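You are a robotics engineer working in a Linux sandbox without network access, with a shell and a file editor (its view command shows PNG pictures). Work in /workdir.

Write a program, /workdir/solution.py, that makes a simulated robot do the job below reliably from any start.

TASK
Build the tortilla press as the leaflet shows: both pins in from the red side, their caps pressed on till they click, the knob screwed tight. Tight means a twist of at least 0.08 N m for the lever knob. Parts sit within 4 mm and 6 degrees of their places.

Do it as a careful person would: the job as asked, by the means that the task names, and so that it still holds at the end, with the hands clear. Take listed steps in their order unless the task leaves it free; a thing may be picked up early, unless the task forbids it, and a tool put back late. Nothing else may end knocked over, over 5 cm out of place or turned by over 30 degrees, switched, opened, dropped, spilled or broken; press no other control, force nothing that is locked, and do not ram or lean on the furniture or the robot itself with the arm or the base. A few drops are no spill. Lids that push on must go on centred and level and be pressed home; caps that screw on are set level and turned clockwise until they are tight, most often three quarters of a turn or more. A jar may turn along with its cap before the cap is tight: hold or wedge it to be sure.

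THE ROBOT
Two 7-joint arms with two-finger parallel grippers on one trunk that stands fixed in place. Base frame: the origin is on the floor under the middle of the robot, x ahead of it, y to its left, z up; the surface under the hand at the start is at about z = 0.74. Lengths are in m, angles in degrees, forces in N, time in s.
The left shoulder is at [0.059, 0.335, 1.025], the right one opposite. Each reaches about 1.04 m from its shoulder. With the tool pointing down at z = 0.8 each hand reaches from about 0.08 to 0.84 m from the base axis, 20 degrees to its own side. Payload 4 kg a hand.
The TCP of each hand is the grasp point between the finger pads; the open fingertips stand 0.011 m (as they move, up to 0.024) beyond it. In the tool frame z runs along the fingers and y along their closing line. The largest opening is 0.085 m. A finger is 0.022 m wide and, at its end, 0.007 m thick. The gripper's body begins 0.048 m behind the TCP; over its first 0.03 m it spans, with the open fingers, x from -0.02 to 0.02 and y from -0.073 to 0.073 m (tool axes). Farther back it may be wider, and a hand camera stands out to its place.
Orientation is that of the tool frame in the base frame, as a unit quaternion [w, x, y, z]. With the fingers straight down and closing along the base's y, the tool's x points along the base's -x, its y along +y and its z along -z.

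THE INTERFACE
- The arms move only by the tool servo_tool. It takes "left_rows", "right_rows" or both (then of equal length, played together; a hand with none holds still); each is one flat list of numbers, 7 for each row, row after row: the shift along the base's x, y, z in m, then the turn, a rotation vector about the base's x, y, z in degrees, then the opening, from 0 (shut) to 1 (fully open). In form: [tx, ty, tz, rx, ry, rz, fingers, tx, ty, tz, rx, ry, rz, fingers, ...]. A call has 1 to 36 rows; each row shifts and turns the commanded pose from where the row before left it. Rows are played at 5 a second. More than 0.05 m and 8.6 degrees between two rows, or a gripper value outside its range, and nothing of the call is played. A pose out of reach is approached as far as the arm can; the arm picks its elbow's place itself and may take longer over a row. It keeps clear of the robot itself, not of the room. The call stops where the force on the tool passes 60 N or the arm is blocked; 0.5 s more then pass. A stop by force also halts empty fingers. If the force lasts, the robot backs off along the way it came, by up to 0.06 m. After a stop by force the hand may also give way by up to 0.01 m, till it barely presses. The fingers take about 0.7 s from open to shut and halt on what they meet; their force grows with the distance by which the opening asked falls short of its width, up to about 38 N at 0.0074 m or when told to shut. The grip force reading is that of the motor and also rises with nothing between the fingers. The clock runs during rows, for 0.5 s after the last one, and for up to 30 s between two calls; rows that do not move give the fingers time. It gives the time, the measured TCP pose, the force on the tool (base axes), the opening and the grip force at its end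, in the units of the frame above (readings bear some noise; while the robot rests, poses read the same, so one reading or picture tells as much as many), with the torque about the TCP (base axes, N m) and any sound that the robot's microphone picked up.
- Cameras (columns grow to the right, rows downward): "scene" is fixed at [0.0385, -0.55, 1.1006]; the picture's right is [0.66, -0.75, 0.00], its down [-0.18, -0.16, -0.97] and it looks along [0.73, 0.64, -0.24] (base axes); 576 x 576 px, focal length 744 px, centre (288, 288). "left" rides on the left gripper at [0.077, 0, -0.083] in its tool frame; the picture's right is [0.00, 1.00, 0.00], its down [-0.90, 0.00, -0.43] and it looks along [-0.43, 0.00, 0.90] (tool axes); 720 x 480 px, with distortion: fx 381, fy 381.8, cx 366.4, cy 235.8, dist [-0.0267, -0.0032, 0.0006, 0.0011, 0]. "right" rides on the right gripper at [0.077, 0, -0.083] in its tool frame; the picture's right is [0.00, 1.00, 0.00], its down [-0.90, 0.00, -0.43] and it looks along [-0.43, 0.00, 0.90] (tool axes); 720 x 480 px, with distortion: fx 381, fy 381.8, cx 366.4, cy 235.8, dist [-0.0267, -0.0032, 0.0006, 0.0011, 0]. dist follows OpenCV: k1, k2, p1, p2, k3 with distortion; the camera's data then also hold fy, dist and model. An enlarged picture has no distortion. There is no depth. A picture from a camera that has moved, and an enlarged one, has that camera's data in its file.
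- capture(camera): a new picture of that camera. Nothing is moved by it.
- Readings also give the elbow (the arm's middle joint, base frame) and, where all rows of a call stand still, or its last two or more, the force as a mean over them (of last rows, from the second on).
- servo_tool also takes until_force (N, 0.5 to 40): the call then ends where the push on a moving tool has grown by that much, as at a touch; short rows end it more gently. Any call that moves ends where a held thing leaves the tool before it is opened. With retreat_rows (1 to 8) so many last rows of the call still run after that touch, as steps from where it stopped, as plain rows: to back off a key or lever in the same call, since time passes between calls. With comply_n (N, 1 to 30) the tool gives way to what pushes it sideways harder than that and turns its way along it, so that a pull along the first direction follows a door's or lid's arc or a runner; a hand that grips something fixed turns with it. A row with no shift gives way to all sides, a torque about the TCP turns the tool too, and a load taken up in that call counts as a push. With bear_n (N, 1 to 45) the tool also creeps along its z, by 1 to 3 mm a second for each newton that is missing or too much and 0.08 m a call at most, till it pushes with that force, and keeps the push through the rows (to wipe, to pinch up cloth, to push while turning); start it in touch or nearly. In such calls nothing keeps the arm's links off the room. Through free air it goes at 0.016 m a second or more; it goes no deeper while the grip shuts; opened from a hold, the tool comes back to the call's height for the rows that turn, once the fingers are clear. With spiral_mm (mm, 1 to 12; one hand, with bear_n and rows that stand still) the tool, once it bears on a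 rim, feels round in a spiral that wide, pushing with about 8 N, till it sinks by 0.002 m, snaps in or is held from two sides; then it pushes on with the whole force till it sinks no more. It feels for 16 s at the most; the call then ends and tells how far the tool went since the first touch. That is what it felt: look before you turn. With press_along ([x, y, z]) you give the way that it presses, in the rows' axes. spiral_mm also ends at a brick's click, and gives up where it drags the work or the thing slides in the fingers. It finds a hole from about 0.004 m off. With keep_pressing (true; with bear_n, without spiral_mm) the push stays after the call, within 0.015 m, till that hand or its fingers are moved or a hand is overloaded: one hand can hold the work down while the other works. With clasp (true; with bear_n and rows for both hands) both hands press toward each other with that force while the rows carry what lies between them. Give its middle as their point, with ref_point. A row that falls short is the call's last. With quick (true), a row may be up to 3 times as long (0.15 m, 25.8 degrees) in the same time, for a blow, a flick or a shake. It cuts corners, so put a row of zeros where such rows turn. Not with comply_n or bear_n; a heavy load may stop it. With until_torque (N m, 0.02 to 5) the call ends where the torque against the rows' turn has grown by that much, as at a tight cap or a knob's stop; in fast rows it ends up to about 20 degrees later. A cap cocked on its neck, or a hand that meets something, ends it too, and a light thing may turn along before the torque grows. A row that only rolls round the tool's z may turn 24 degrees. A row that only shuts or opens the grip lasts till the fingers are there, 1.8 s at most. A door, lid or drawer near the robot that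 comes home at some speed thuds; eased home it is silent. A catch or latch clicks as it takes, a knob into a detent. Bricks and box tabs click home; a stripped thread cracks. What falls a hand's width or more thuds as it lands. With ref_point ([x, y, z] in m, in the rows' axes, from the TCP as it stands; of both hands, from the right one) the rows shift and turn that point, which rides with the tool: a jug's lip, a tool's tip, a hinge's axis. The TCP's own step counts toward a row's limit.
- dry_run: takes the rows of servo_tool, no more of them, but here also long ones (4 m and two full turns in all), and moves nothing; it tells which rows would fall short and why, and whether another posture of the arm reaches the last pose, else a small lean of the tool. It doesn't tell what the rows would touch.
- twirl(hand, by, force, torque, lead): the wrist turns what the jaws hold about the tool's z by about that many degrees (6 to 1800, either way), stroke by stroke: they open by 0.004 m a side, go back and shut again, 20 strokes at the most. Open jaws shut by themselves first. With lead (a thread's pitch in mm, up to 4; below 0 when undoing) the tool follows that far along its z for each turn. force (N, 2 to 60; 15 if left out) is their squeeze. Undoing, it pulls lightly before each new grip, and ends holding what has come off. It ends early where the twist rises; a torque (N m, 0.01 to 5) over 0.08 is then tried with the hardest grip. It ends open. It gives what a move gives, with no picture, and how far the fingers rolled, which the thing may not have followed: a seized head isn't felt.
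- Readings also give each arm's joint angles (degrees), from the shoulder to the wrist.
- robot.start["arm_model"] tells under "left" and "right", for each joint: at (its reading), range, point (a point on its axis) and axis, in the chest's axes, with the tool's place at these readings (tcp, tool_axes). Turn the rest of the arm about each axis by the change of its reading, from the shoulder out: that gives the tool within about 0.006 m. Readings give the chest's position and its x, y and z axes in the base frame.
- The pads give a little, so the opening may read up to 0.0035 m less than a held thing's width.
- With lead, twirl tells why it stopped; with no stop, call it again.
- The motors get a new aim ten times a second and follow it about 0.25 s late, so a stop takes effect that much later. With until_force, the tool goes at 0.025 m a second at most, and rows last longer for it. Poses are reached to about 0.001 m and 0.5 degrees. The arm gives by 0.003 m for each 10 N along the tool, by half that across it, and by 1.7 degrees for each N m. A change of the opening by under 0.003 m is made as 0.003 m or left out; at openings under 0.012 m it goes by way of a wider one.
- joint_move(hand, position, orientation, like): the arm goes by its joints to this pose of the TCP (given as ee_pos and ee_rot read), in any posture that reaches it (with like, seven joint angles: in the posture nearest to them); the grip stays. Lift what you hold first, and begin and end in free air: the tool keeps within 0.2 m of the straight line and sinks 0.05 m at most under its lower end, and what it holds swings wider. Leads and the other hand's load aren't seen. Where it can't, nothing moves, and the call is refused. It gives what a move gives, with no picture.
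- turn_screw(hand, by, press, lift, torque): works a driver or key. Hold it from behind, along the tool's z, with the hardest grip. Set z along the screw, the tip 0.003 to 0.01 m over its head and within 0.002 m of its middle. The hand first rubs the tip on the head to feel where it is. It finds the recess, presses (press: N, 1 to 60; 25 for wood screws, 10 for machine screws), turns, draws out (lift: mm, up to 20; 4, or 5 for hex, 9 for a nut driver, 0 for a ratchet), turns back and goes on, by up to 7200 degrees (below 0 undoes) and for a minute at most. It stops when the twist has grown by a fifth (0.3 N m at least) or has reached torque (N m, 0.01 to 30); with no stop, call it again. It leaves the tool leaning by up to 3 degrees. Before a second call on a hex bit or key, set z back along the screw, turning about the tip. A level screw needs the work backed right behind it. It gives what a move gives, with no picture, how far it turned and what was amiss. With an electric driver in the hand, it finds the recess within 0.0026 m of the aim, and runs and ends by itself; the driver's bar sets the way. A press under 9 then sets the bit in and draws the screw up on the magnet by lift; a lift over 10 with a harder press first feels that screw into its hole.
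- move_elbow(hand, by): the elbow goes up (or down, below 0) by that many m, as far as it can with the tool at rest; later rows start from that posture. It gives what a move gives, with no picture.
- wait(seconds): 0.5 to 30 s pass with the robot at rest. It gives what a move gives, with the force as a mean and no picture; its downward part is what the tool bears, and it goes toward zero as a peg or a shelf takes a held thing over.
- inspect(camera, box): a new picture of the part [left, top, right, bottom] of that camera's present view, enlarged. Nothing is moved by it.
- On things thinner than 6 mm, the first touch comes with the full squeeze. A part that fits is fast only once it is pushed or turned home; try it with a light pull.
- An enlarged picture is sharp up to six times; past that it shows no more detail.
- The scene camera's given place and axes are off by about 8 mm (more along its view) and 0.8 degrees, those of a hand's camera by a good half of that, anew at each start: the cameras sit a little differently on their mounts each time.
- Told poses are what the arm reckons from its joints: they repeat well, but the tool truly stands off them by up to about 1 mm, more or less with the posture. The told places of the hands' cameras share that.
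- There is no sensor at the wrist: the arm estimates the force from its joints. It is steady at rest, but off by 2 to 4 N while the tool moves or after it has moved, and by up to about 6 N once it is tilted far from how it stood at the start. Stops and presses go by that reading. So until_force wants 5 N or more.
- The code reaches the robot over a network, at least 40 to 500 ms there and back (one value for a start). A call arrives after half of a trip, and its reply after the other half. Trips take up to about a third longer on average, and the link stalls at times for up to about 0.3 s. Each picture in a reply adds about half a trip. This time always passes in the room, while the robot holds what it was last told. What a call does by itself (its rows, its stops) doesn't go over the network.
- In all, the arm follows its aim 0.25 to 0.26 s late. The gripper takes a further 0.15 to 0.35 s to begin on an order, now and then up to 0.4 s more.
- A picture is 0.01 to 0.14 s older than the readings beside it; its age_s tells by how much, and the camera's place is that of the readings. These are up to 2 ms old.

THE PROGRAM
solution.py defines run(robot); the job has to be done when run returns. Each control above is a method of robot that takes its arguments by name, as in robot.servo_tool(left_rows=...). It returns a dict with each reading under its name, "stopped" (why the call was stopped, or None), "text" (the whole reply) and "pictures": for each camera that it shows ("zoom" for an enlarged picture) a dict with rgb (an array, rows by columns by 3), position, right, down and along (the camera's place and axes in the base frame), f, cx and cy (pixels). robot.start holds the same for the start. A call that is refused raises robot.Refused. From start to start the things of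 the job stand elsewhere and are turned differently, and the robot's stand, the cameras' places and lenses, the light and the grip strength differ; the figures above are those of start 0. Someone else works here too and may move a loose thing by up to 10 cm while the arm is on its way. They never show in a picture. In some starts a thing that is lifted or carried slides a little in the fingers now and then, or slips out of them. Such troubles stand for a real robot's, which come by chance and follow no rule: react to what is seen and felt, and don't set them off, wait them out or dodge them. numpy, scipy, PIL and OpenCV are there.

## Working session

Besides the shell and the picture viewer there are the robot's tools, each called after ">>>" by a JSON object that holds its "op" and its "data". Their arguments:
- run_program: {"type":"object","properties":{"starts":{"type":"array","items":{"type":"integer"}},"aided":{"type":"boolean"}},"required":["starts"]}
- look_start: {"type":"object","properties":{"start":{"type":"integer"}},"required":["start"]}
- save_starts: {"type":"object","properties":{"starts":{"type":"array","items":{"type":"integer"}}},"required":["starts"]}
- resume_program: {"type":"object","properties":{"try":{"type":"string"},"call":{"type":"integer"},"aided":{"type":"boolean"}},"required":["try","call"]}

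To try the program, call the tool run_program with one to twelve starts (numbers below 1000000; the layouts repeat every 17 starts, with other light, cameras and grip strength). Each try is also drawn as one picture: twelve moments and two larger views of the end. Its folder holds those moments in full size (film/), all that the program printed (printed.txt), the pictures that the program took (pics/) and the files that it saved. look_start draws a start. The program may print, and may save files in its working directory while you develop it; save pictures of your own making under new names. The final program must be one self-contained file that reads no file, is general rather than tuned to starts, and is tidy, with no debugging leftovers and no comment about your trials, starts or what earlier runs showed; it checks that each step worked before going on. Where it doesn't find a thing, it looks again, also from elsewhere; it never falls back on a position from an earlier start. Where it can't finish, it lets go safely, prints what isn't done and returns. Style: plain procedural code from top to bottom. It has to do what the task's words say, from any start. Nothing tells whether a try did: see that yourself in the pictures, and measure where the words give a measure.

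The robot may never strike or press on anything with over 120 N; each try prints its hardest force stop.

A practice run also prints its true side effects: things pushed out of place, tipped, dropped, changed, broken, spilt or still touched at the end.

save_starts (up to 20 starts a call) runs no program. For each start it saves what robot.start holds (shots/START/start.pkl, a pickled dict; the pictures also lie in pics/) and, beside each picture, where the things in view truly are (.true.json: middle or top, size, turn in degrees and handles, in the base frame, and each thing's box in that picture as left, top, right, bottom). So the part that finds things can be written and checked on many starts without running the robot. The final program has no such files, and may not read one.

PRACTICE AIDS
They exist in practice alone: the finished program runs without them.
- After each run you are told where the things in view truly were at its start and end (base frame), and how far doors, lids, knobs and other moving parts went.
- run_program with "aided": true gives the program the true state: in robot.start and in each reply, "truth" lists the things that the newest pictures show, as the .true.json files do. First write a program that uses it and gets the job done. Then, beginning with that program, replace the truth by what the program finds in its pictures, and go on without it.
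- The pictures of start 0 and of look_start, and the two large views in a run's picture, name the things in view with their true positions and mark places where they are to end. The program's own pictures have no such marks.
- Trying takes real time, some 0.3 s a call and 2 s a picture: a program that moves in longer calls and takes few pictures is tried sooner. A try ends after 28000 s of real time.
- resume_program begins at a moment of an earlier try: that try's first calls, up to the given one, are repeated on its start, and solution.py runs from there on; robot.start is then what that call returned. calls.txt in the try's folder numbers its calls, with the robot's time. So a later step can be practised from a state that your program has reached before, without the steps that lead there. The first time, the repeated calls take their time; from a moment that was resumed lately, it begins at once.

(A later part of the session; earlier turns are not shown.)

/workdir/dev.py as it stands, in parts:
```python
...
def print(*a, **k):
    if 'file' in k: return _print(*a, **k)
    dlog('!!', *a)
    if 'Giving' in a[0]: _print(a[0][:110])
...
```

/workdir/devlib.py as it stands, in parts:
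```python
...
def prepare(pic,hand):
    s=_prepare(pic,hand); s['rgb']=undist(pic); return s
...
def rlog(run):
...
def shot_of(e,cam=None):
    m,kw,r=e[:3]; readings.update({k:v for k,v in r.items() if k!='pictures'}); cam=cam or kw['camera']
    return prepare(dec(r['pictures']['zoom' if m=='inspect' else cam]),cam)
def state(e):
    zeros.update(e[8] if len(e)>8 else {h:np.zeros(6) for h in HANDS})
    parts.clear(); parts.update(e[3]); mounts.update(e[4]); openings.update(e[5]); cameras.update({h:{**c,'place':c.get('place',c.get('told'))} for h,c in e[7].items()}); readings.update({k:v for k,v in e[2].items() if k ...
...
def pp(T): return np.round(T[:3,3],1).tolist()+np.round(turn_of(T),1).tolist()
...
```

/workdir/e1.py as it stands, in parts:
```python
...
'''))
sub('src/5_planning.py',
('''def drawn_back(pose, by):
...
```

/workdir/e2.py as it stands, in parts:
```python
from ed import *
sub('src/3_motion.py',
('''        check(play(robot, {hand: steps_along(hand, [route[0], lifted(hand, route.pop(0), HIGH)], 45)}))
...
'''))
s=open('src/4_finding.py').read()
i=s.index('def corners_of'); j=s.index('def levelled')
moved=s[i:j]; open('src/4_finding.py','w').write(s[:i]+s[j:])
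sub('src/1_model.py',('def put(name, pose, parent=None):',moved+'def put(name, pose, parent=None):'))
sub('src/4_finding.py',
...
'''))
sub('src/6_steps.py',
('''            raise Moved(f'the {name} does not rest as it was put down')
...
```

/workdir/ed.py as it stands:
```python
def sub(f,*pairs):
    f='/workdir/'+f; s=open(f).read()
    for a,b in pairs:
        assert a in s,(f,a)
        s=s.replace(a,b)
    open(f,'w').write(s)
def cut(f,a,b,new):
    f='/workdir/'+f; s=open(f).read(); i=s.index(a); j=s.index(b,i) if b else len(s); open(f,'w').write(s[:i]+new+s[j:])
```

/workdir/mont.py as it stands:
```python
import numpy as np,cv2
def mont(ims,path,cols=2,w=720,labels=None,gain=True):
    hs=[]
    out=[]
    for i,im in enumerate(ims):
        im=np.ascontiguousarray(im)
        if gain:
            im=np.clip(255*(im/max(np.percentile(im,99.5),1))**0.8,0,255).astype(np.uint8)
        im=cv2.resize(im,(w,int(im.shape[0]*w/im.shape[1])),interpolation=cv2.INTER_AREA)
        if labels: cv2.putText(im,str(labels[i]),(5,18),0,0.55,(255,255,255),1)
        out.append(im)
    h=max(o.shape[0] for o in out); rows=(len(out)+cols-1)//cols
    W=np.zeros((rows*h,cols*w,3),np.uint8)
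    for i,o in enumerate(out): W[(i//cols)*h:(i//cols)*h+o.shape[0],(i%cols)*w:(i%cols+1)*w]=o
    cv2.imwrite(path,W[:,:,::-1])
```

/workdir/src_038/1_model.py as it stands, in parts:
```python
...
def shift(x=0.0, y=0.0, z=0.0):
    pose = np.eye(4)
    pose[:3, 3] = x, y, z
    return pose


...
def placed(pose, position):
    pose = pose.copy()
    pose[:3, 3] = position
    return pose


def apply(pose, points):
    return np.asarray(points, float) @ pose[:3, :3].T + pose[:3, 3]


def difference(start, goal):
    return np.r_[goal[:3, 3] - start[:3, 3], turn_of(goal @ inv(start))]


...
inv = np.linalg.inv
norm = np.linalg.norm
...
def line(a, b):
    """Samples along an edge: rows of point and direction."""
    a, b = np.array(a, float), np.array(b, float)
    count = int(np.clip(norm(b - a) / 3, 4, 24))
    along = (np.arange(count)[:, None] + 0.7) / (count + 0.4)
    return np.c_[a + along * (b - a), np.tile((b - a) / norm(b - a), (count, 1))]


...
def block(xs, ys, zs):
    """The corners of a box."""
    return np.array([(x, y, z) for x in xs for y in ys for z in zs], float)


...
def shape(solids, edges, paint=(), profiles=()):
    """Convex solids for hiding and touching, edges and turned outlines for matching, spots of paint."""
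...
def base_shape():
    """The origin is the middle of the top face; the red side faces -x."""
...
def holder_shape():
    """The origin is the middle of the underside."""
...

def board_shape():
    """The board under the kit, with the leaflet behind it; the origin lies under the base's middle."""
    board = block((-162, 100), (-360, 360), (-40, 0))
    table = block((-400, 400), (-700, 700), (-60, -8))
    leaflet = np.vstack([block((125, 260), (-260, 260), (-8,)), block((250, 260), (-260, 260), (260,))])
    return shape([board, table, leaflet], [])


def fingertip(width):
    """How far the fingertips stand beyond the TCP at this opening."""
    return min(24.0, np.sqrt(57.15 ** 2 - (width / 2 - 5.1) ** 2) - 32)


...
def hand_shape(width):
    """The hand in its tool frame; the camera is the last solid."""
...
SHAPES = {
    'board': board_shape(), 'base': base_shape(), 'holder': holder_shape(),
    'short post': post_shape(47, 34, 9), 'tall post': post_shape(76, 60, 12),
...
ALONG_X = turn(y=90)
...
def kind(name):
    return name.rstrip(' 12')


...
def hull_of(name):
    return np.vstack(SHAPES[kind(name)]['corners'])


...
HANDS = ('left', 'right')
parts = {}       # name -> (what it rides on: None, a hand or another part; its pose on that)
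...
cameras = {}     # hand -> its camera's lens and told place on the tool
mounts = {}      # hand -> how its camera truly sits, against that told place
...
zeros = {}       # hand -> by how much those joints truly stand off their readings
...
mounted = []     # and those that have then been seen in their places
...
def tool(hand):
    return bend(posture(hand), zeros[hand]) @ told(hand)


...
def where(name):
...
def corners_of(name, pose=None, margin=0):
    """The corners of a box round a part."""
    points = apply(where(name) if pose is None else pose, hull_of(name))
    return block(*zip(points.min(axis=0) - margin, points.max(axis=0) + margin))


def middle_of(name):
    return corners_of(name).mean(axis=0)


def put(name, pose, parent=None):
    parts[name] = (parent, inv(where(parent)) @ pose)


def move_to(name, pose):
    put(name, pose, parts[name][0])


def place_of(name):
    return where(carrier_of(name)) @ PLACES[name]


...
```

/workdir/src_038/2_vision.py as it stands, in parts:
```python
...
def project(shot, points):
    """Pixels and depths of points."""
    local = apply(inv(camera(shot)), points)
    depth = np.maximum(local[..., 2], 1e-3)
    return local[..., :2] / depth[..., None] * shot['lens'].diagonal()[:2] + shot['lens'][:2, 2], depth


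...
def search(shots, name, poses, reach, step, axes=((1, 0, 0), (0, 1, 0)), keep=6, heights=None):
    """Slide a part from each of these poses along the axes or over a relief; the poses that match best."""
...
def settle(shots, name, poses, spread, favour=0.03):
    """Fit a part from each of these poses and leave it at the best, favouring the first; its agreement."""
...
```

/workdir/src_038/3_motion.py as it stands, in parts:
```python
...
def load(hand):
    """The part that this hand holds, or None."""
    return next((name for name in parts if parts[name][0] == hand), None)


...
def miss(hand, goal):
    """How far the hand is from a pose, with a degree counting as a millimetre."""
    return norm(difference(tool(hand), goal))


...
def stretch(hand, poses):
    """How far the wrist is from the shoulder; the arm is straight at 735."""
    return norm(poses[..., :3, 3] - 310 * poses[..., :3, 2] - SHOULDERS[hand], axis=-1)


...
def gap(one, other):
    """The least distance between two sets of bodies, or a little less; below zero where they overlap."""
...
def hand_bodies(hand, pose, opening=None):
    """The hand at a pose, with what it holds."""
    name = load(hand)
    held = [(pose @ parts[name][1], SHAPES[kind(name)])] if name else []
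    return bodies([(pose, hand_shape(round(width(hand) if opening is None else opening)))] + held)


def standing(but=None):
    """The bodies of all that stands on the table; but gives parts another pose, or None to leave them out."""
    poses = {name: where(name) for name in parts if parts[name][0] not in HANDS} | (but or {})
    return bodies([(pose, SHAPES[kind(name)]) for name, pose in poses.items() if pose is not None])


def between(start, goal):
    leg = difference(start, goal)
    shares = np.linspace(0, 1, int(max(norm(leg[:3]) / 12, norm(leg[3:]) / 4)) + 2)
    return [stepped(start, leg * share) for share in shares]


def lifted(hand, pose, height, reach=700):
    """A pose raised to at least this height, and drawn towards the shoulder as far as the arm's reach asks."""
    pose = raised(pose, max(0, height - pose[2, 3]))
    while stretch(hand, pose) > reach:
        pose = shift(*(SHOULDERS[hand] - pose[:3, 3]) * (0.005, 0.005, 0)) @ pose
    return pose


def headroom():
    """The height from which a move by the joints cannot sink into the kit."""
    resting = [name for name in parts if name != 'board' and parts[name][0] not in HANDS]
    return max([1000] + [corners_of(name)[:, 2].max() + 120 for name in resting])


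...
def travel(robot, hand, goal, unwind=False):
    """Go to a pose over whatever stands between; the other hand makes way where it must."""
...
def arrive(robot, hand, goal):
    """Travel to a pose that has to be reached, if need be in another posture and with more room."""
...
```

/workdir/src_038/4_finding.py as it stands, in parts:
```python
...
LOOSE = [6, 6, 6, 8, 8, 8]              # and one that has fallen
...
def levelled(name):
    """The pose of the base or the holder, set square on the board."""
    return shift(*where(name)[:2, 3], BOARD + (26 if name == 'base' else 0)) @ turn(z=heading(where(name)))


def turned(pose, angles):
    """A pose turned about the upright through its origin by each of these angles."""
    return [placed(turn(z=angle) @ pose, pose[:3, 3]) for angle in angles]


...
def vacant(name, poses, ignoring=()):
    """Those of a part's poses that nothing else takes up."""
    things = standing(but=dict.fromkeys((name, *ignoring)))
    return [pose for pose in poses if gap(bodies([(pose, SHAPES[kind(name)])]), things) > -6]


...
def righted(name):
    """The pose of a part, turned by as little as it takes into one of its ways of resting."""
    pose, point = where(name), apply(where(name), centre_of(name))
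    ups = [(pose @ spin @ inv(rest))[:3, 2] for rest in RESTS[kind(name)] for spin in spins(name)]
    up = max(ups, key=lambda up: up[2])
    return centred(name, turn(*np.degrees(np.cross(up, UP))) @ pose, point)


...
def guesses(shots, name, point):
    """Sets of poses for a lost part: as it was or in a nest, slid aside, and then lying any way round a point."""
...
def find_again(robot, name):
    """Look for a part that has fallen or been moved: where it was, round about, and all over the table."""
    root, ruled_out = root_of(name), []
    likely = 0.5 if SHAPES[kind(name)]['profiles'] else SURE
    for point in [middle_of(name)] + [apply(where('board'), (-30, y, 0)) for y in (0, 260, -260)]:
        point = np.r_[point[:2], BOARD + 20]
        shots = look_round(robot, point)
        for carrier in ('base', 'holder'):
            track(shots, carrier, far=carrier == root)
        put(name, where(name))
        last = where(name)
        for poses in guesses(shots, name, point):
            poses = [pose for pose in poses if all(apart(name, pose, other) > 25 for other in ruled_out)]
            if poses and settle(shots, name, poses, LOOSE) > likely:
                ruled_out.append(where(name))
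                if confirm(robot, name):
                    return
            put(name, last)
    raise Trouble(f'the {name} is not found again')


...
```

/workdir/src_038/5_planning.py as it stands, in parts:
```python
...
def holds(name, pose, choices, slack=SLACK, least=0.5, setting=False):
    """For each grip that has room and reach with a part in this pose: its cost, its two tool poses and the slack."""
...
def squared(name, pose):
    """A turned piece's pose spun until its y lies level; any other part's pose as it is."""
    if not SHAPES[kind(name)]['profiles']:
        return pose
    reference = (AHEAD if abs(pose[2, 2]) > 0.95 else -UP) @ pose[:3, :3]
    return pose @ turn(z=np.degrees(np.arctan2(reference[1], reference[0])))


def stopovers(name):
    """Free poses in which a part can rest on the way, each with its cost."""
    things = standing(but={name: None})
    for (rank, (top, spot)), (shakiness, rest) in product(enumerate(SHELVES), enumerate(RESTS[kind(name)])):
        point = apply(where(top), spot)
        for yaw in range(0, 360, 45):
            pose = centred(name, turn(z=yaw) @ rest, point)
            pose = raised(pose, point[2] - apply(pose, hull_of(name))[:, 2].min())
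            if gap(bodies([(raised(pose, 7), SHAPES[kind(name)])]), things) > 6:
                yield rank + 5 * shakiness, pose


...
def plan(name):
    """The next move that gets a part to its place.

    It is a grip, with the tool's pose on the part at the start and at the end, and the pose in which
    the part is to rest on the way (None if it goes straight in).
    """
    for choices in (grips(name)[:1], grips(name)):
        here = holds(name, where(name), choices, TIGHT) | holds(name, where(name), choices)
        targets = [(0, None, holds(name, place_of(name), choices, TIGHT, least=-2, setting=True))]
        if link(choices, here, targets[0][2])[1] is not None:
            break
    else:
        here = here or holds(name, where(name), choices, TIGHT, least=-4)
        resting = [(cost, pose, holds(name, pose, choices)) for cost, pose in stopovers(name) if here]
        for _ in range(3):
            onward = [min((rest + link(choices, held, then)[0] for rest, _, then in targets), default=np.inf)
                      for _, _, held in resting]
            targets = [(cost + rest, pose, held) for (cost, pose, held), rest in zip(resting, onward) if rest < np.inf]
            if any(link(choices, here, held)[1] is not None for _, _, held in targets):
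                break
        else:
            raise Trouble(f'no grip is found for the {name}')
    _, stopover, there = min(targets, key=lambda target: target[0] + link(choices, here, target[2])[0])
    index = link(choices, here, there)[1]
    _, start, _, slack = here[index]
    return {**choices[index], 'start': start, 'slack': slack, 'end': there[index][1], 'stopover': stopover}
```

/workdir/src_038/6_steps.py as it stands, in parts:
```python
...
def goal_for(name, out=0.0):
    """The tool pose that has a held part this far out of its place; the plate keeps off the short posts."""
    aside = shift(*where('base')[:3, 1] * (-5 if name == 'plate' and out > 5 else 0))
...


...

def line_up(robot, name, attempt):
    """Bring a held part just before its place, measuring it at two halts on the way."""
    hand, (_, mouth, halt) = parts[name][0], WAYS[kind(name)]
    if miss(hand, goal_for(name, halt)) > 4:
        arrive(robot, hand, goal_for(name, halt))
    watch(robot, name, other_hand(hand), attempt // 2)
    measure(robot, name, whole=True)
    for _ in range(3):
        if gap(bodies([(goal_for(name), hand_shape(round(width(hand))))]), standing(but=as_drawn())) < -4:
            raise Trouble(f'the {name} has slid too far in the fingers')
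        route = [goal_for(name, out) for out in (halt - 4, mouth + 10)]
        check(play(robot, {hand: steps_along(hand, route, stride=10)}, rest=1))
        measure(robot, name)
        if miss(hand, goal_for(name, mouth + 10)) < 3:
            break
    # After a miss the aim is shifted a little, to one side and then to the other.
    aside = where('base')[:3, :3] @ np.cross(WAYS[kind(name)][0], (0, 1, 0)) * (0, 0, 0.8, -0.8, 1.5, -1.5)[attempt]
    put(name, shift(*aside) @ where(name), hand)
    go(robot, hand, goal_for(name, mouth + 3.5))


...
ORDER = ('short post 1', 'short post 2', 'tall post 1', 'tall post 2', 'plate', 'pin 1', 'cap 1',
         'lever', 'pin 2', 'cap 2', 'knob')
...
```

View /workdir/pics/m0.png

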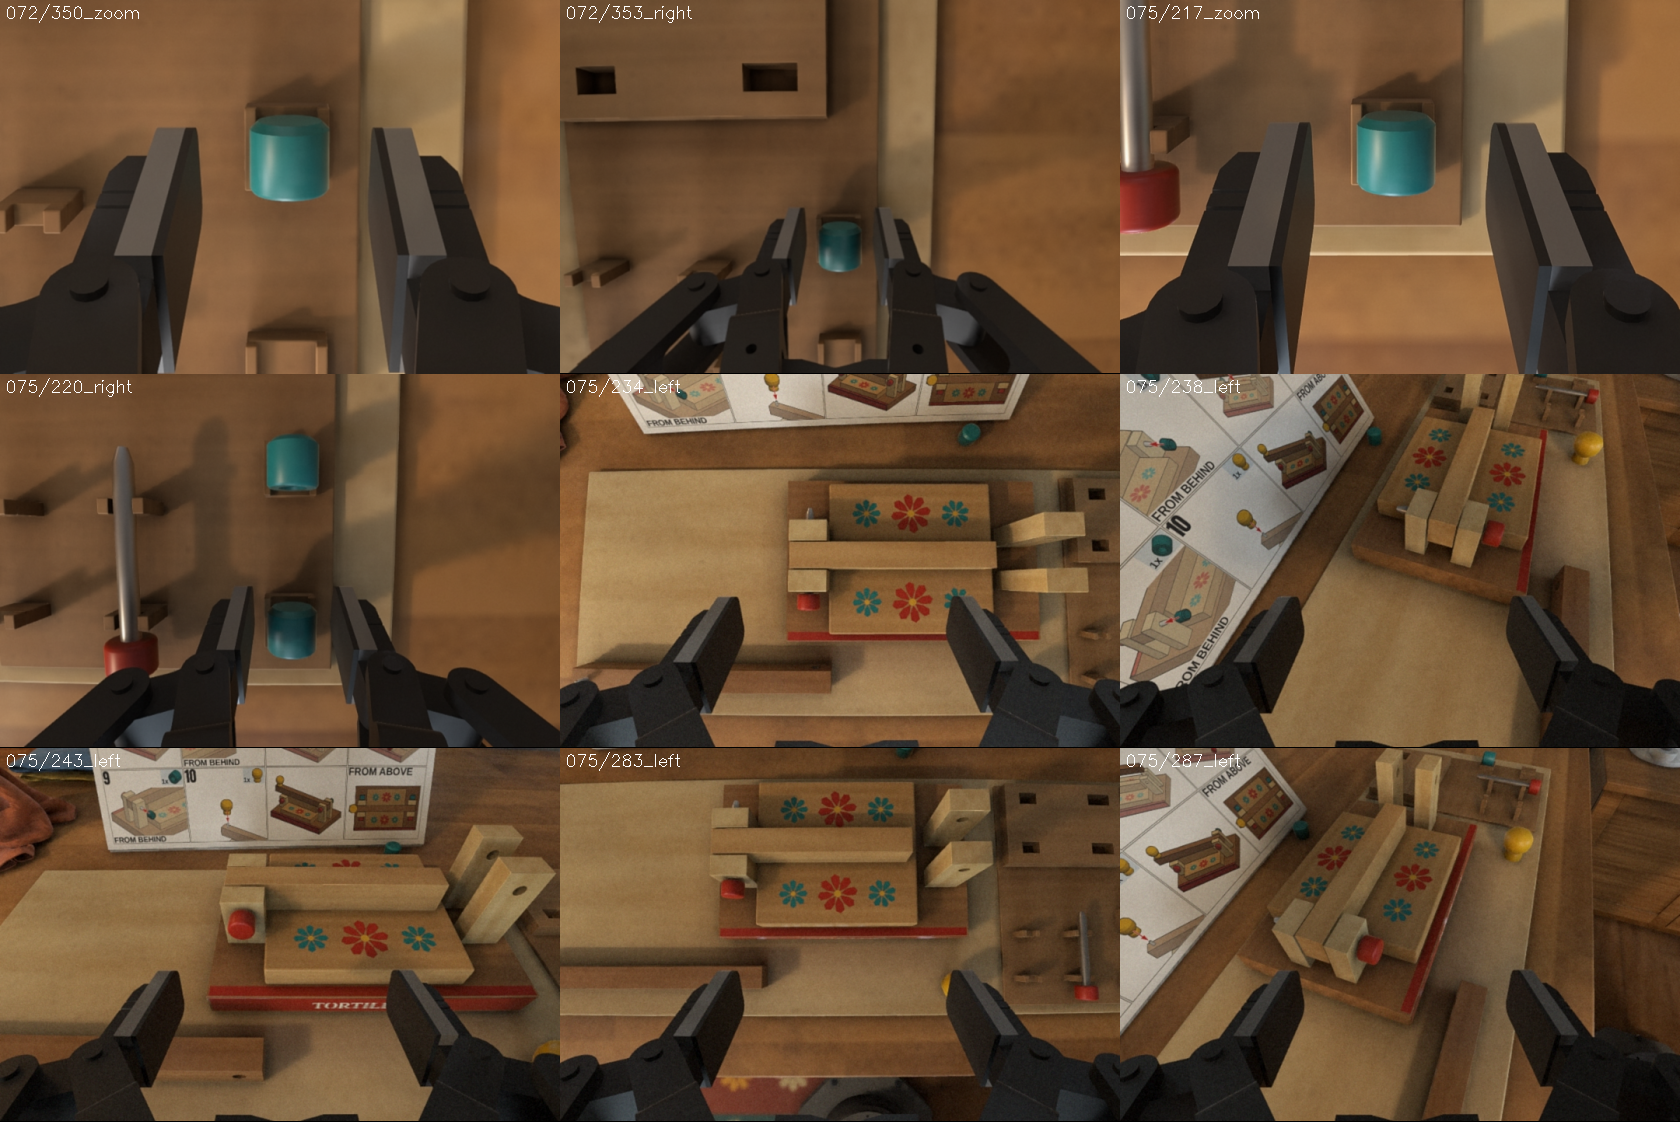

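```bash
cd /workdir && cat > stat.py <<'E'
import glob,re,collections,numpy as np
K=lambda n:n.rstrip(' 12')
car=collections.Counter(); slip=collections.defaultdict(list); slide=collections.defaultdict(list); perrun={}
for f in sorted(glob.glob('runs/0[23]*/dev.txt')):
    t=open(f).read(); r=f.split('/')[1]
    if int(r[:3]) not in (23,24,25,26,27,28,29,31,37) or 'INJECT' in t: continue
    L=t.split('\n'); first=None; ev=[]
    for i,l in enumerate(L):
        m=re.match(r'\s+plan (.+?) (left|right) ',l)
        if m: first=m.group(1); car[K(first)]+=1; prev=np.zeros(6)
        m=re.match(r'\s+joint (.+?) inhand (\[.*?\])',l)
        if m:
            v=np.array(eval(m.group(2)))
            if np.linalg.norm((v-prev)[:3])>2.6 or np.abs((v-prev)[3:]).max()>5: slide[K(m.group(1))].append((r,(v-prev).round(1).tolist())); ev.append('slide '+m.group(1))
            prev=v
        m=re.search(r'!! Starting afresh, as the (.+?) slipped',l)
        if m:
            slip[K(m.group(1))].append((r,re.sub(r'F\[.*?\]|q\[.*?\]','',L[i-1])[:100],re.sub(r'F\[.*','',L[i-2])[-30:])); ev.append('SLIP '+m.group(1))
    perrun[r]=ev
print(len(perrun),dict(car))
for k in car:
    print('==',k,'slips',len(slip[k]),'slides',len(slide[k]))
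    for x in slip[k]: print('   SLIP',*x)
    for x in slide[k]: print('   slide',*x)
E
python stat.py 2>&1 | cut -c1-175; mv stat.py slipstat.py
```

```text
59 {'short post': 110, 'tall post': 111, 'plate': 65, 'pin': 120, 'cap': 128, 'lever': 105, 'knob': 55}
== short post slips 0 slides 8
   slide 023_start18 [0.2, 0.0, -2.7, 0.1, -0.7, 0.0]
   slide 023_start28 [-1.8, 1.4, 1.8, -0.3, 2.4, -1.1]
   slide 025_start34 [1.1, 0.1, -10.5, -0.2, -3.3, -0.6]
   slide 025_start34 [-0.7, 0.3, -4.6, 0.1, 0.9, 0.5]
   slide 025_start37 [0.3, -0.1, -4.6, -0.1, -1.8, -0.6]
   slide 029_start47 [2.8, 1.5, -19.5, -0.2, 1.0, -0.4]
   slide 037_start56 [4.3, 0.5, -19.9, 0.2, -1.2, -0.4]
   slide 037_start58 [-1.4, -0.0, -2.4, -0.0, 0.5, -0.3]
== tall post slips 1 slides 3
   SLIP 025_start33   [110] 220s r [697.9, -82.9, 882.8]  w0.0  stopped in row 10 (right hand): the held thing left the  218s r [721.1, -219.9, 867.2] 
   slide 025_start37 [0.0, 0.6, -4.7, -0.2, -0.4, -0.4]
   slide 029_start43 [0.5, -0.1, -16.0, 0.1, -1.0, -0.3]
   slide 029_start44 [-0.5, -0.4, -14.6, -0.0, -0.3, -0.5]
== plate slips 3 slides 4
   SLIP 023_start18   [136] 227s l [725.9, 316.1, 873.1]  w0.0  stopped in row 4 (left hand): the held thing left the to 226s r [419.8, -499.8, 999.6] 
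   SLIP 023_start21   [133] 213s l [724.2, 300.8, 921.6]  w0.0  heard: thud stopped in row 7 (left hand): the held thing 11s r [421.1, -500.7, 1000.2] 
   SLIP 029_start44   [134] 226s l [731.0, 296.2, 921.5]  w0.0  heard: thud stopped in row 8 (left hand): the held thing 24s r [420.6, -500.2, 1000.1] 
   slide 025_start36 [1.0, -0.2, -3.8, -1.2, 0.8, -0.0]
   slide 025_start41 [0.2, 4.6, -0.9, 10.1, 0.1, 0.0]
   slide 029_start43 [0.9, -0.3, -4.4, -0.5, 0.5, -0.1]
   slide 037_start65 [0.0, 0.2, -3.4, -0.6, 0.5, 0.1]
== pin slips 5 slides 3
   SLIP 023_start18   [215] 386s l [549.9, -124.0, 800.7]  w0.0 stopped in row 3 (left hand): the held thing left the to 385s l [550.3, -124.0, 785.7] 
   SLIP 023_start26   [273] 424s r [558.7, -165.8, 851.6]  w0.0  stopped in row 5 (right hand): the held thing left the  422s r [558.4, -176.5, 810.3] 
   SLIP 025_start37   [159] 287s r [557.9, -128.6, 811.8]  w0.0 stopped in row 4 (right hand): the held thing left the t 286s r [557.8, -128.5, 787.4] 
   SLIP 025_start37   [204] 394s r [557.2, -121.4, 835.5]  w0.0  stopped in row 4 (right hand): the held thing left the  393s l [419.9, 499.8, 1000.0] 
   SLIP 025_start39   [161] 324s r [562.1, -84.5, 835.0]  w0.0  stopped in row 7 (right hand): the held thing left the t 322s r [560.8, -156.3, 811.4] 
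   slide 023_start26 [-0.4, -0.6, 0.5, -0.4, 5.6, 0.0]
   slide 025_start39 [2.3, 1.1, -0.6, 0.1, 2.5, -0.0]
   slide 037_start66 [-2.9, -0.7, -0.1, -0.4, 0.1, -0.0]
== cap slips 3 slides 6
   SLIP 023_start19   [302] 504s r [650.5, -241.6, 872.5]  w0.0  stopped in row 4 (right hand): the held thing left the  502s r [650.5, -241.7, 812.5] 
   SLIP 023_start21   [347] 554s r [708.4, -145.6, 884.6]  w0.0  stopped in row 11 (right hand): the held thing left the 551s r [651.0, -240.1, 811.8] 
   SLIP 025_start39   [395] 831s r [653.4, -276.6, 813.2]  w0.0 stopped in row 4 (right hand): the held thing left the t 829s r [653.5, -276.2, 788.3] 
   slide 023_start19 [1.1, 0.1, 0.8, -0.1, -13.3, -0.0]
   slide 023_start20 [-3.0, 0.5, 0.7, -0.4, 0.1, -0.0]
   slide 023_start20 [3.2, 0.3, -1.1, -0.1, -0.8, 0.0]
   slide 023_start23 [3.4, -0.2, -0.1, 0.0, -13.5, 0.0]
   slide 025_start35 [-4.5, -1.3, 2.8, -8.7, 19.1, 0.0]
   slide 025_start39 [-3.4, -0.2, 0.5, 0.2, -1.4, 0.0]
== lever slips 1 slides 3
   SLIP 037_start56   [259] 466s l [592.4, 204.4, 862.4]  w0.0  stopped in row 4 (left hand): the held thing left the to  465s l [592.6, 203.9, 802.1] 
   slide 023_start21 [0.4, -0.9, -3.5, -3.6, 0.4, 0.1]
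   slide 023_start28 [0.3, 0.2, -4.0, -2.5, 0.1, 0.1]
   slide 037_start57 [0.3, -1.1, -5.2, -4.3, 0.3, -0.1]
== knob slips 0 slides 3
   slide 023_start17 [-4.0, 4.1, -0.1, 9.2, 9.6, 0.2]
   slide 023_start17 [4.8, -4.8, 0.3, -11.5, -12.1, -0.3]
   slide 025_start37 [0.7, 0.1, -4.2, -1.4, -1.8, -0.0]
```

```bash
cd /workdir && python - <<'E'
import glob,json
for s in range(17):
    fs=glob.glob(f'shots/{s}/**/*.true.json',recursive=True); D={}
    for f in fs:
        j=json.load(open(f)); j=j if isinstance(j,list) else j.get('things',j)
        for t in j: D[t.get('name')]=t
    b=D.get('press base'); l=D.get('press leaflet')
    print(s, b and (b.get('middle'),b.get('turn') or b.get('turn_deg')), l and {k:v for k,v in l.items() if k not in('box','name')}, [k for k in D if not k.startswith(('press','short','tall','hinge','pin','lever','parts'))])
E
```

```text
0 (None, None) None []
1 (None, None) None []
2 (None, None) None []
3 (None, None) None []
4 (None, None) None []
5 (None, None) None []
6 (None, None) None []
7 (None, None) None []
8 (None, None) None []
9 (None, None) None []
10 (None, None) None []
11 (None, None) None []
12 (None, None) None []
13 (None, None) None []
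14 (None, None) None []
15 (None, None) None []
16 (None, None) None []
```

```bash
cd /workdir && ls shots | head -30 | tr '\n' ' '; find . -name "*.true.json" | wc -l; f=$(find . -name "*scene.true.json" | head -1); echo $f; head -c 700 $f; python - <<'E'
import glob,json,collections
R=collections.defaultdict(dict)
for f in glob.glob('/workdir/**/*.true.json',recursive=True):
    j=json.load(open(f))
    if isinstance(j,dict): j=next(v for v in j.values() if isinstance(v,list))
    for t in j: R[f.split('/')[3] if 'shots' in f else f.split('/')[2]][t.get('name') or t.get('thing')]=t
print()
for s,D in sorted(R.items()):
    b=D.get('press base'); l=D.get('press leaflet')
    print(s, b and (b['middle'],[v for k,v in b.items() if 'turn' in k]), l and (l['middle'],l.get('size'),[v for k,v in l.items() if 'turn' in k]), [k for k in D if k and not k.startswith(('press','short','tall','hinge','pin','lever','parts'))])
E
```

```text
0 1 10 11 12 13 14 15 16 2 3 4 5 6 7 8 9 51
./shots/3/pics/000_scene.true.json
{"time_s": 0.0, "things": [{"name": "press base", "centre": [0.708, 0.062, 0.761], "size": [0.25, 0.16, 0.026], "yaw": -90.0, "tilt": 0, "foot_top_z": [0.748, 0.774], "box": [245, 272, 400, 380]}, {"name": "short press post", "centre": [0.779, -0.138, 0.785], "size": [0.032, 0.018, 0.063], "yaw": -90.0, "tilt": 0, "foot_top_z": [0.754, 0.817], "box": [413, 337, 440, 374]}, {"name": "short press post", "centre": [0.724, -0.138, 0.785], "size": [0.032, 0.018, 0.063], "yaw": -90.0, "tilt": 0, "foot_top_z": [0.754, 0.817], "box": [381, 347, 408, 389]}, {"name": "tall press post", "centre": [0.779, -0.218, 0.8], "size": [0.032, 0.018, 0.092], "yaw": -90.0, "tilt": 0, "foot_top_z": [0.754, 0.846],Traceback (most recent call last):
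  File "<stdin>", line 10, in <module>
KeyError: 'middle'
```

```bash
cd /workdir && python - <<'E'
import glob,json,collections,numpy as np
R=collections.defaultdict(dict)
for f in glob.glob('shots/*/pics/*.true.json'):
    for t in json.load(open(f))['things']: R[int(f.split('/')[1])][t['name']]=t
for s,D in sorted(R.items()):
    b=D.get('press base'); l=D.get('press leaflet')
    print(s, b and (b['centre'],b['yaw']), l and (np.round((np.array(l['centre'])-b['centre'])*1000).tolist(),l['size'],l['yaw'],l['tilt'],l['foot_top_z']), [(k,D[k]['centre']) for k in D if not k.startswith(('press','short','tall','hinge','pin','lever','parts'))][:3])
E
python - <<'E'
import os,re
for r in ('72','75','77'):
    d=f'/workdir/runs/038_start{r}'
    calls=[l.split() for l in open(d+'/calls.txt')]; pc=[c for c in calls if c[3] in('capture','inspect')]
    pics=sorted(f for f in os.listdir(d+'/pics') if f.endswith('png') and not f.startswith('000'))
    m={p[:-4]:c for p,c in zip(pics,pc)}
    key={'72':'353_right','75':'220_right'}.get(r)
    if key:
        i=int(m[key][0]); print(r,len(pics),len(pc),[' '.join(c) for c in calls[i-1:i+8]])
E
```

```text
0 ([0.712, 0.07, 0.761], -89.0) None []
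1 ([0.71, 0.07, 0.761], -90.0) None []
2 ([0.71, 0.07, 0.761], -90.0) None []
3 ([0.708, 0.062, 0.761], -90.0) None []
4 ([0.71, 0.07, 0.761], -90.0) None []
5 ([0.712, 0.034, 0.761], -90.0) None []
6 ([0.71, 0.07, 0.761], -90.0) None []
7 ([0.71, 0.07, 0.761], -90.0) None []
8 ([0.711, 0.047, 0.761], -90.0) None []
9 ([0.71, 0.07, 0.761], -90.0) None []
10 ([0.713, 0.054, 0.761], -91.0) None []
11 ([0.71, 0.07, 0.761], -90.0) None []
12 ([0.71, 0.07, 0.761], -90.0) None []
13 ([0.71, 0.07, 0.761], -90.0) None []
14 ([0.71, 0.07, 0.761], -90.0) None []
15 ([0.71, 0.07, 0.761], -90.0) None []
16 ([0.719, 0.059, 0.761], -92.0) None []
72 135 135 ['312 568.3 s capture', '313 569.8 s servo_tool', '314 571.4 s servo_tool', '315 572.8 s servo_tool', '316 575.3 s servo_tool', '317 576.7 s servo_tool', '318 577.9 s servo_tool', '319 579.5 s servo_tool', '320 586.4 s joint_move']
75 107 107 ['189 331.7 s capture', '190 333.4 s servo_tool', '191 335.0 s servo_tool', '192 341.6 s servo_tool', '193 342.9 s servo_tool', '194 344.3 s servo_tool', '195 346.0 s servo_tool', '196 351.8 s joint_move', '197 353.4 s servo_tool']
```

```bash
cd /workdir && cat > t_leaf.py <<'E'
from devlib import *
runs=[f'037_start{s}' for s in range(55,67)]+[f'029_start{s}' for s in range(50,55)]
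ims=[]
for r in runs:
    L=rlog(r); caps=[e for e in L if e[0]=='capture']
    state(L[60]); B=levelled('base'); zs=dict(zeros); out=None
    for e in caps[:2]:
        s=shot_of(e)
        xs,ys=np.meshgrid(np.arange(300,-260,-2.),np.arange(420,-420,-2.),indexing='ij')
        P=apply(B,np.stack([xs,ys,np.full_like(xs,-34)],-1).reshape(-1,3))
        u=project(s,P)[0].reshape(*xs.shape,2).astype(np.float32)
        im=cv2.remap(s['rgb'],u,None,cv2.INTER_LINEAR)
        out=im if out is None else np.where(((ys<0)&(im.sum(2)>0))[...,None]|(out.sum(2)==0)[...,None],im,out)
    out=np.clip(out*255./np.percentile(out,99),0,255).astype(np.uint8).copy()
    for x in (125,150,175,-200): cv2.line(out,(0,(300-x)//2),(420,(300-x)//2),(0,0,255),1)
    ims.append(out)
mont(ims,'pics/m0.png',cols=4,w=420,gain=False,labels=[r[-2:] for r in runs])
E
python t_leaf.py
```

```text
(no output)
```

View /workdir/pics/m0.png

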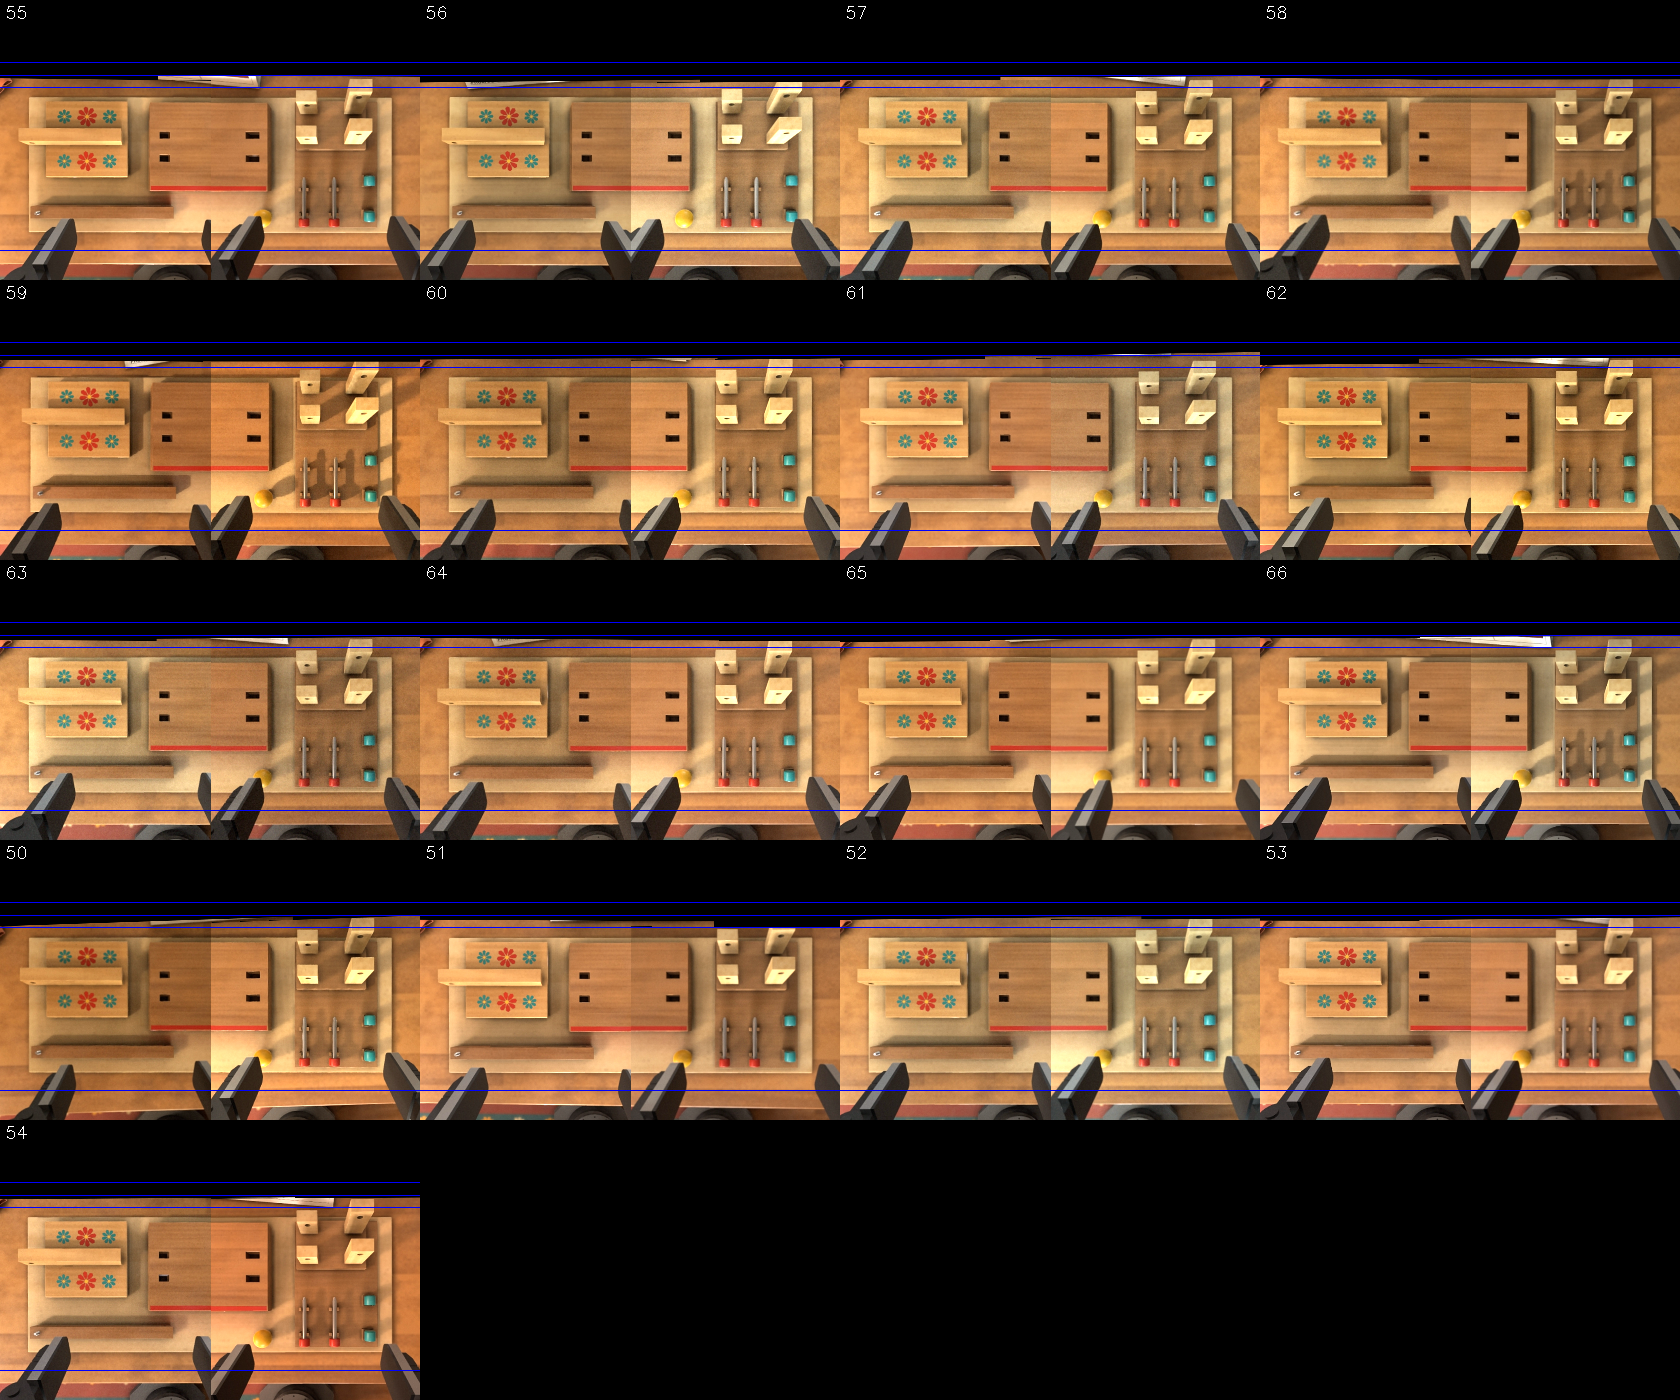

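```bash
cd /workdir && cat > t_c.py <<'E'
from devlib import *
L=rlog('037_start57')
for name in ('cap 1','cap 2'):
    i=next(i for i,e in enumerate(L) if e[3].get(name,(0,))[0]=='right'); state(L[i]); hand='right'
    start=tool(hand); goal=goal_for(name,28); things=standing()
    print(name,pp(start),pp(goal),'gap start',gap(hand_bodies(hand,start),things),'goal',gap(hand_bodies(hand,goal),things),'stretch',stretch(hand,goal), 'next', [pp(shift(*np.array(e[2]['right_ee_pos'])*1000))[:3] for e in L[i:i+3]])
    def low(a,b):
        for h in np.arange(780,1100,4):
            r=[lifted(hand,p,h,max(728,stretch(hand,p))) for p in (a,b)]
            g=min(gap(hand_bodies(hand,p),things) for p in between(*r))
            if g>14: return h,round(g,1)
    print(' direct',low(start,goal))
    for dx in (0,10,20):
        via=placed(start,(goal[0,3]+dx,start[1,3],start[2,3])); print(' via',dx,low(start,via),low(via,shift(dx)@goal), round(stretch(hand,shift(dx)@goal)))
        via=placed(start,(goal[0,3]+dx,where('base')[1,3]-170,start[2,3])); print(' via2',dx,low(start,via),low(via,shift(dx)@goal))
E
python t_c.py; python - <<'E'
import os
d='/workdir/runs/038_start77'
calls=[l.split() for l in open(d+'/calls.txt')]
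print(''.join({'servo_tool':'s','joint_move':'J','capture':'C','inspect':'I','twirl':'T'}.get(c[3],'?')+(f' [{c[0]}] ' if int(c[0])%50==0 else '') for c in calls))
d='/workdir/runs/038_start74'
calls=[l.split() for l in open(d+'/calls.txt')]
print(''.join({'servo_tool':'s','joint_move':'J','capture':'C','inspect':'I','twirl':'T'}.get(c[3],'?')+(f' [{c[0]}] ' if int(c[0])%50==0 else '') for c in calls))
E
```

```text
cap 1 [584.7, -240.2, 811.9, -177.2, -0.7, -31.3] [780.0, 160.4, 827.8, -153.9, 5.9, -27.2] gap start 19.34613259115929 goal 3.922727598399092 stretch 723.5494574131309 next [[584.6, -240.0, 811.9], [778.9, 160.6, 828.1], [779.1, 160.7, 827.6]]
 direct (np.int64(896), np.float64(15.0))
 via 0 (np.int64(824), np.float64(14.5)) (np.int64(860), np.float64(15.3)) 724
 via2 0 (np.int64(840), np.float64(14.2)) (np.int64(856), np.float64(14.2))
 via 10 (np.int64(824), np.float64(14.5)) (np.int64(848), np.float64(14.7)) 732
 via2 10 (np.int64(824), np.float64(14.3)) (np.int64(840), np.float64(14.6))
 via 20 (np.int64(824), np.float64(14.5)) (np.int64(840), np.float64(15.8)) 741
 via2 20 (np.int64(816), np.float64(15.4)) (np.int64(840), np.float64(15.8))
cap 2 [647.5, -239.2, 813.2, -177.2, -1.4, -30.4] [779.8, -27.6, 855.3, 177.2, 0.0, 31.3] gap start 20.685885381616686 goal 14.0 stretch 697.135869748325 next [[647.4, -239.0, 813.2], [780.3, -27.3, 854.8], [780.4, -27.2, 855.1]]
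 direct (np.int64(888), np.float64(15.1))
 via 0 (np.int64(780), np.float64(15.7)) (np.int64(872), np.float64(14.0)) 697
 via2 0 (np.int64(840), np.float64(14.9)) (np.int64(872), np.float64(14.0))
 via 10 (np.int64(780), np.float64(15.7)) (np.int64(780), np.float64(16.3)) 706
 via2 10 (np.int64(820), np.float64(15.0)) (np.int64(780), np.float64(14.0))
 via 20 (np.int64(780), np.float64(15.7)) (np.int64(780), np.float64(16.4)) 715
 via2 20 (np.int64(780), np.float64(15.3)) (np.int64(780), np.float64(16.4))
ssCCssJsCsJsCsJsCsJssJsCsJsCsJsCsCCsCCsIssCsssssJs [50] sssssssssssCsssssJssCsJsCsJssJsCsJssIsJsIsJssJsIsJ [100] sIssCssssJsCIIsIIssssIIsJsIssCssssJsssJsCIIsIIssss [150] ssIIsJsIssCssssCIIsIIssssIIsIssCssssCIIsIIssssIIsJ [200] sCssCsssssJsCCCsCCsssssssCCsJsIssCssssJsCIIsIIssIs [250] IsIsIssIIsIssCsssssJsCIIsIIssJssssssssssssssssssss [300] ssssJsIIsJssJsIsJsCsJssJsCsJsCssCssssCCCsCCsssssCI [350] sJsIssCsssssJsCIIsIIssIsIsIsIssIIsIssCsssssIIsIssC [400] sssssJsCIIsIIssJssssssssssssssssssssssssJsIIsJsIss [450] CssssJsCIIsIIssssssTsTsTsTsTsTsTssIIsJssJsIsJsCsJs [500] sJsCsJsCssCsssssJssJsIsJsCsJssJsCssssJs
ssCCssJsCsJsCsJsCsJssJsCsJsCsJsCsCCsCCsIssCssssJsC [50] IIsIIssssIIsIssCssssCIIsIIssssIIsJsIssCsssssCIIsII [100] ssssIIsIssCsssssCIIsIIssssIIsJsCssCsssssJsCCCsCCss [150] sssssCCsJsIssCsssssJsCIIsIIssIsIsIsIssIIsIssCsssss [200] JsCIIsIIssJssssssssssssssssssssssssJsIIsJssJsIsJsC [250] sJssJsCsJsCssCssssCCCsCCsssssCIsJsIssCssssJsCIIsII [300] ssIsIsIsIssIIsIssCsssssJsCIIsIIssJssssssssssssssss [350] ssssssssJsIIsJsIssCssssJsCIIsCIsssssTsTsTsTsTsTsTs [400] sIIsJssJsIsJsCsJssJsCsJsCssCssssssJssJsIsJsCsJssJs [450] CssssJs
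```

```bash
cd /workdir && cat > e3.py <<'E'
from ed import *
cut('src/1_model.py','def board_shape():','def fingertip','''def board_shape():
    """The board under the kit, on its table; the origin lies under the base's middle."""
    return shape([block((-162, 100), (-360, 360), (-40, 0)), block((-400, 400), (-700, 700), (-60, -8))], [])


def leaflet_shape():
    """The room in which the leaflet leans back from its foot."""
    return shape([np.vstack([block((0, 135), (-400, 400), (-8,)), block((125, 135), (-400, 400), (260,))])], [])


''')
sub('src/1_model.py',
("    'board': board_shape(), 'base': base_shape(), 'holder': holder_shape(),","    'board': board_shape(), 'leaflet': leaflet_shape(), 'base': base_shape(), 'holder': holder_shape(),"),
('''def place_of(name):''','''def resting():
    """The parts of the kit that no hand holds."""
    return [name for name in parts if name != 'board' and parts[name][0] not in HANDS]


def place_of(name):'''))
sub('src/3_motion.py',
('''    poses = {name: where(name) for name in parts if parts[name][0] not in HANDS} | (but or {})
''','''    poses = {name: where(name) for name in ['board'] + resting()} | {'leaflet': leaflet_pose()} | (but or {})
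'''),
('''def standing(but=None):''','''def leaflet_pose():
    """Where the leaflet may begin: behind the board, and behind any part that has rolled there."""
    back = inv(where('board'))
    rear = max(apply(back @ where(name), hull_of(name))[:, 0].max() for name in resting())
    return where('board') @ shift(max(125, rear + 10))


def standing(but=None):'''),
('''    resting = [name for name in parts if name != 'board' and parts[name][0] not in HANDS]
    return max([1000] + [corners_of(name)[:, 2].max() + 120 for name in resting])
''','''    return max([1000] + [corners_of(name)[:, 2].max() + 120 for name in resting()])
'''))
sub('src/4_finding.py',
("dict.fromkeys((name, *ignoring))","dict.fromkeys((name, 'leaflet', *ignoring))"),
('''    for point in [middle_of(name)] + [apply(where('board'), (-30, y, 0)) for y in (0, 260, -260)]:
''','''    spots = [(-30, 0, 0), (-30, -260, 0), (-30, 260, 0), (110, -130, 0), (110, 130, 0)]
    lost_at = middle_of(name)
    for point in [lost_at] + sorted(apply(where('board'), spots), key=lambda spot: norm(spot - lost_at)):
'''))
sub('src/5_planning.py',
('''        resting = [(cost, pose, holds(name, pose, choices)) for cost, pose in stopovers(name) if here]
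''','''        stops = [(cost, pose, holds(name, pose, choices)) for cost, pose in stopovers(name) if here]
'''),
('for _, _, held in resting]','for _, _, held in stops]'),('zip(resting, onward)','zip(stops, onward)'))
sub('src/6_steps.py',
('''def line_up(robot, name, attempt):''','''def carry_behind(robot, hand, goal):
    """Take a cap low down to the back of the table first, where it cannot roll over the edge if it falls."""
    ahead = where('base')[:3, 0]
    corner = shift(*ahead * (ahead @ difference(tool(hand), goal)[:3])) @ tool(hand)
    if stretch(hand, corner) < 715 and gap(hand_bodies(hand, corner), standing()) > 10:
        travel(robot, hand, corner)


def line_up(robot, name, attempt):'''),
('''    if miss(hand, goal_for(name, halt)) > 4:
        arrive(''','''    if miss(hand, goal_for(name, halt)) > 4:
        if kind(name) == 'cap':
            carry_behind(robot, hand, goal_for(name, halt))
        arrive('''))
E
python e3.py; grep -n "resting" src/*.py | cut -c1-150; cat > t_75.py <<'E'
from devlib import *
import os
# the cap that lay before the leaflet in run 038, start 75; camera mounts from the same layout are not known, so fit them on the base
L=rlog('037_start58'); i=next(i for i,e in enumerate(L) if e[3].get('cap 1',(0,))[0]=='right'); state(L[i])
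put('cap 1',shift(770,120,840)@ALONG_X); d='runs/038_start75/pics/'; shots=[]
for h in HANDS: zeros[h]=np.zeros(6); mounts[h]=np.eye(4)
for f in ('234_left','238_left','243_left'):
    p=json.load(open(d+f+'.json')); p['rgb']=cv2.imread(d+f+'.png')[...,::-1].copy(); s=prepare(p,'left'); s['hands']={}; s['hands']={'left':(s['place']@inv(cameras['left']['place']),hand_shape(85))}; shots.append(s)
B=where('base')
for s in shots:
    settle([s],'base',search([s],'base',[shift(z=z)@p for p in turned(B,(-1,0,1)) for z in (-9,-4.5,0,4.5,9)],30,3),[6,6,6,.7,.7,1.5]); print(settle([s],'base',[where('base')],[6,6,6,.7,.7,1.5]))
    s['place']=B@inv(where('base'))@s['place']; put('base',B)
name='cap 1'; last=where(name)
for k,poses in enumerate(guesses(shots,name,np.array([770,120,768.]))):
    sc=settle(shots,name,poses,LOOSE) if poses else 0
    print(k,len(poses),round(sc,2),pp(where(name)),round(time.process_time()))
    if sc>.5: break
    put(name,last)
move_to(name,righted(name)); move_to(name,squared(name,where(name))); print(pp(leaflet_pose())); mounted[:]=ORDER[:6]
m=plan(name); T=where(name)@m['start']; print(m['hand'],m['size'],pp(T),T[:3,2].round(2),stretch(m['hand'],T),m['stopover'] is None or pp(m['stopover']))
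E
python t_75.py
```

```text
src/1_model.py:383:def resting():
src/3_motion.py:116:    rear = max(apply(back @ where(name), hull_of(name))[:, 0].max() for name in resting())
src/3_motion.py:122:    poses = {name: where(name) for name in ['board'] + resting()} | {'leaflet': leaflet_pose()} | (but or {})
src/3_motion.py:142:    return max([1000] + [corners_of(name)[:, 2].max() + 120 for name in resting()])
src/4_finding.py:129:    """Measure a resting part afresh, near where it was or in the place that it should have; whether it is there."""
src/4_finding.py:186:    """The pose of a part, turned by as little as it takes into one of its ways of resting."""
0.887624466571835
0.9089456869009584
0.8966521106259098
0 3 0.03 [769.6, 120.2, 840.5, 3.9, 87.1, -3.9] 5
1 6 0.62 [843.3, -1.3, 747.5, 11.3, 88.3, -11.4] 7
[872.7, 69.7, 748.0, 0.0, 0.0, 0.0]
left 20 [849.8, -3.0, 767.6, 169.0, -21.5, 45.3] [ 0.48 -0.12 -0.87] 706.3196548247622 True
```

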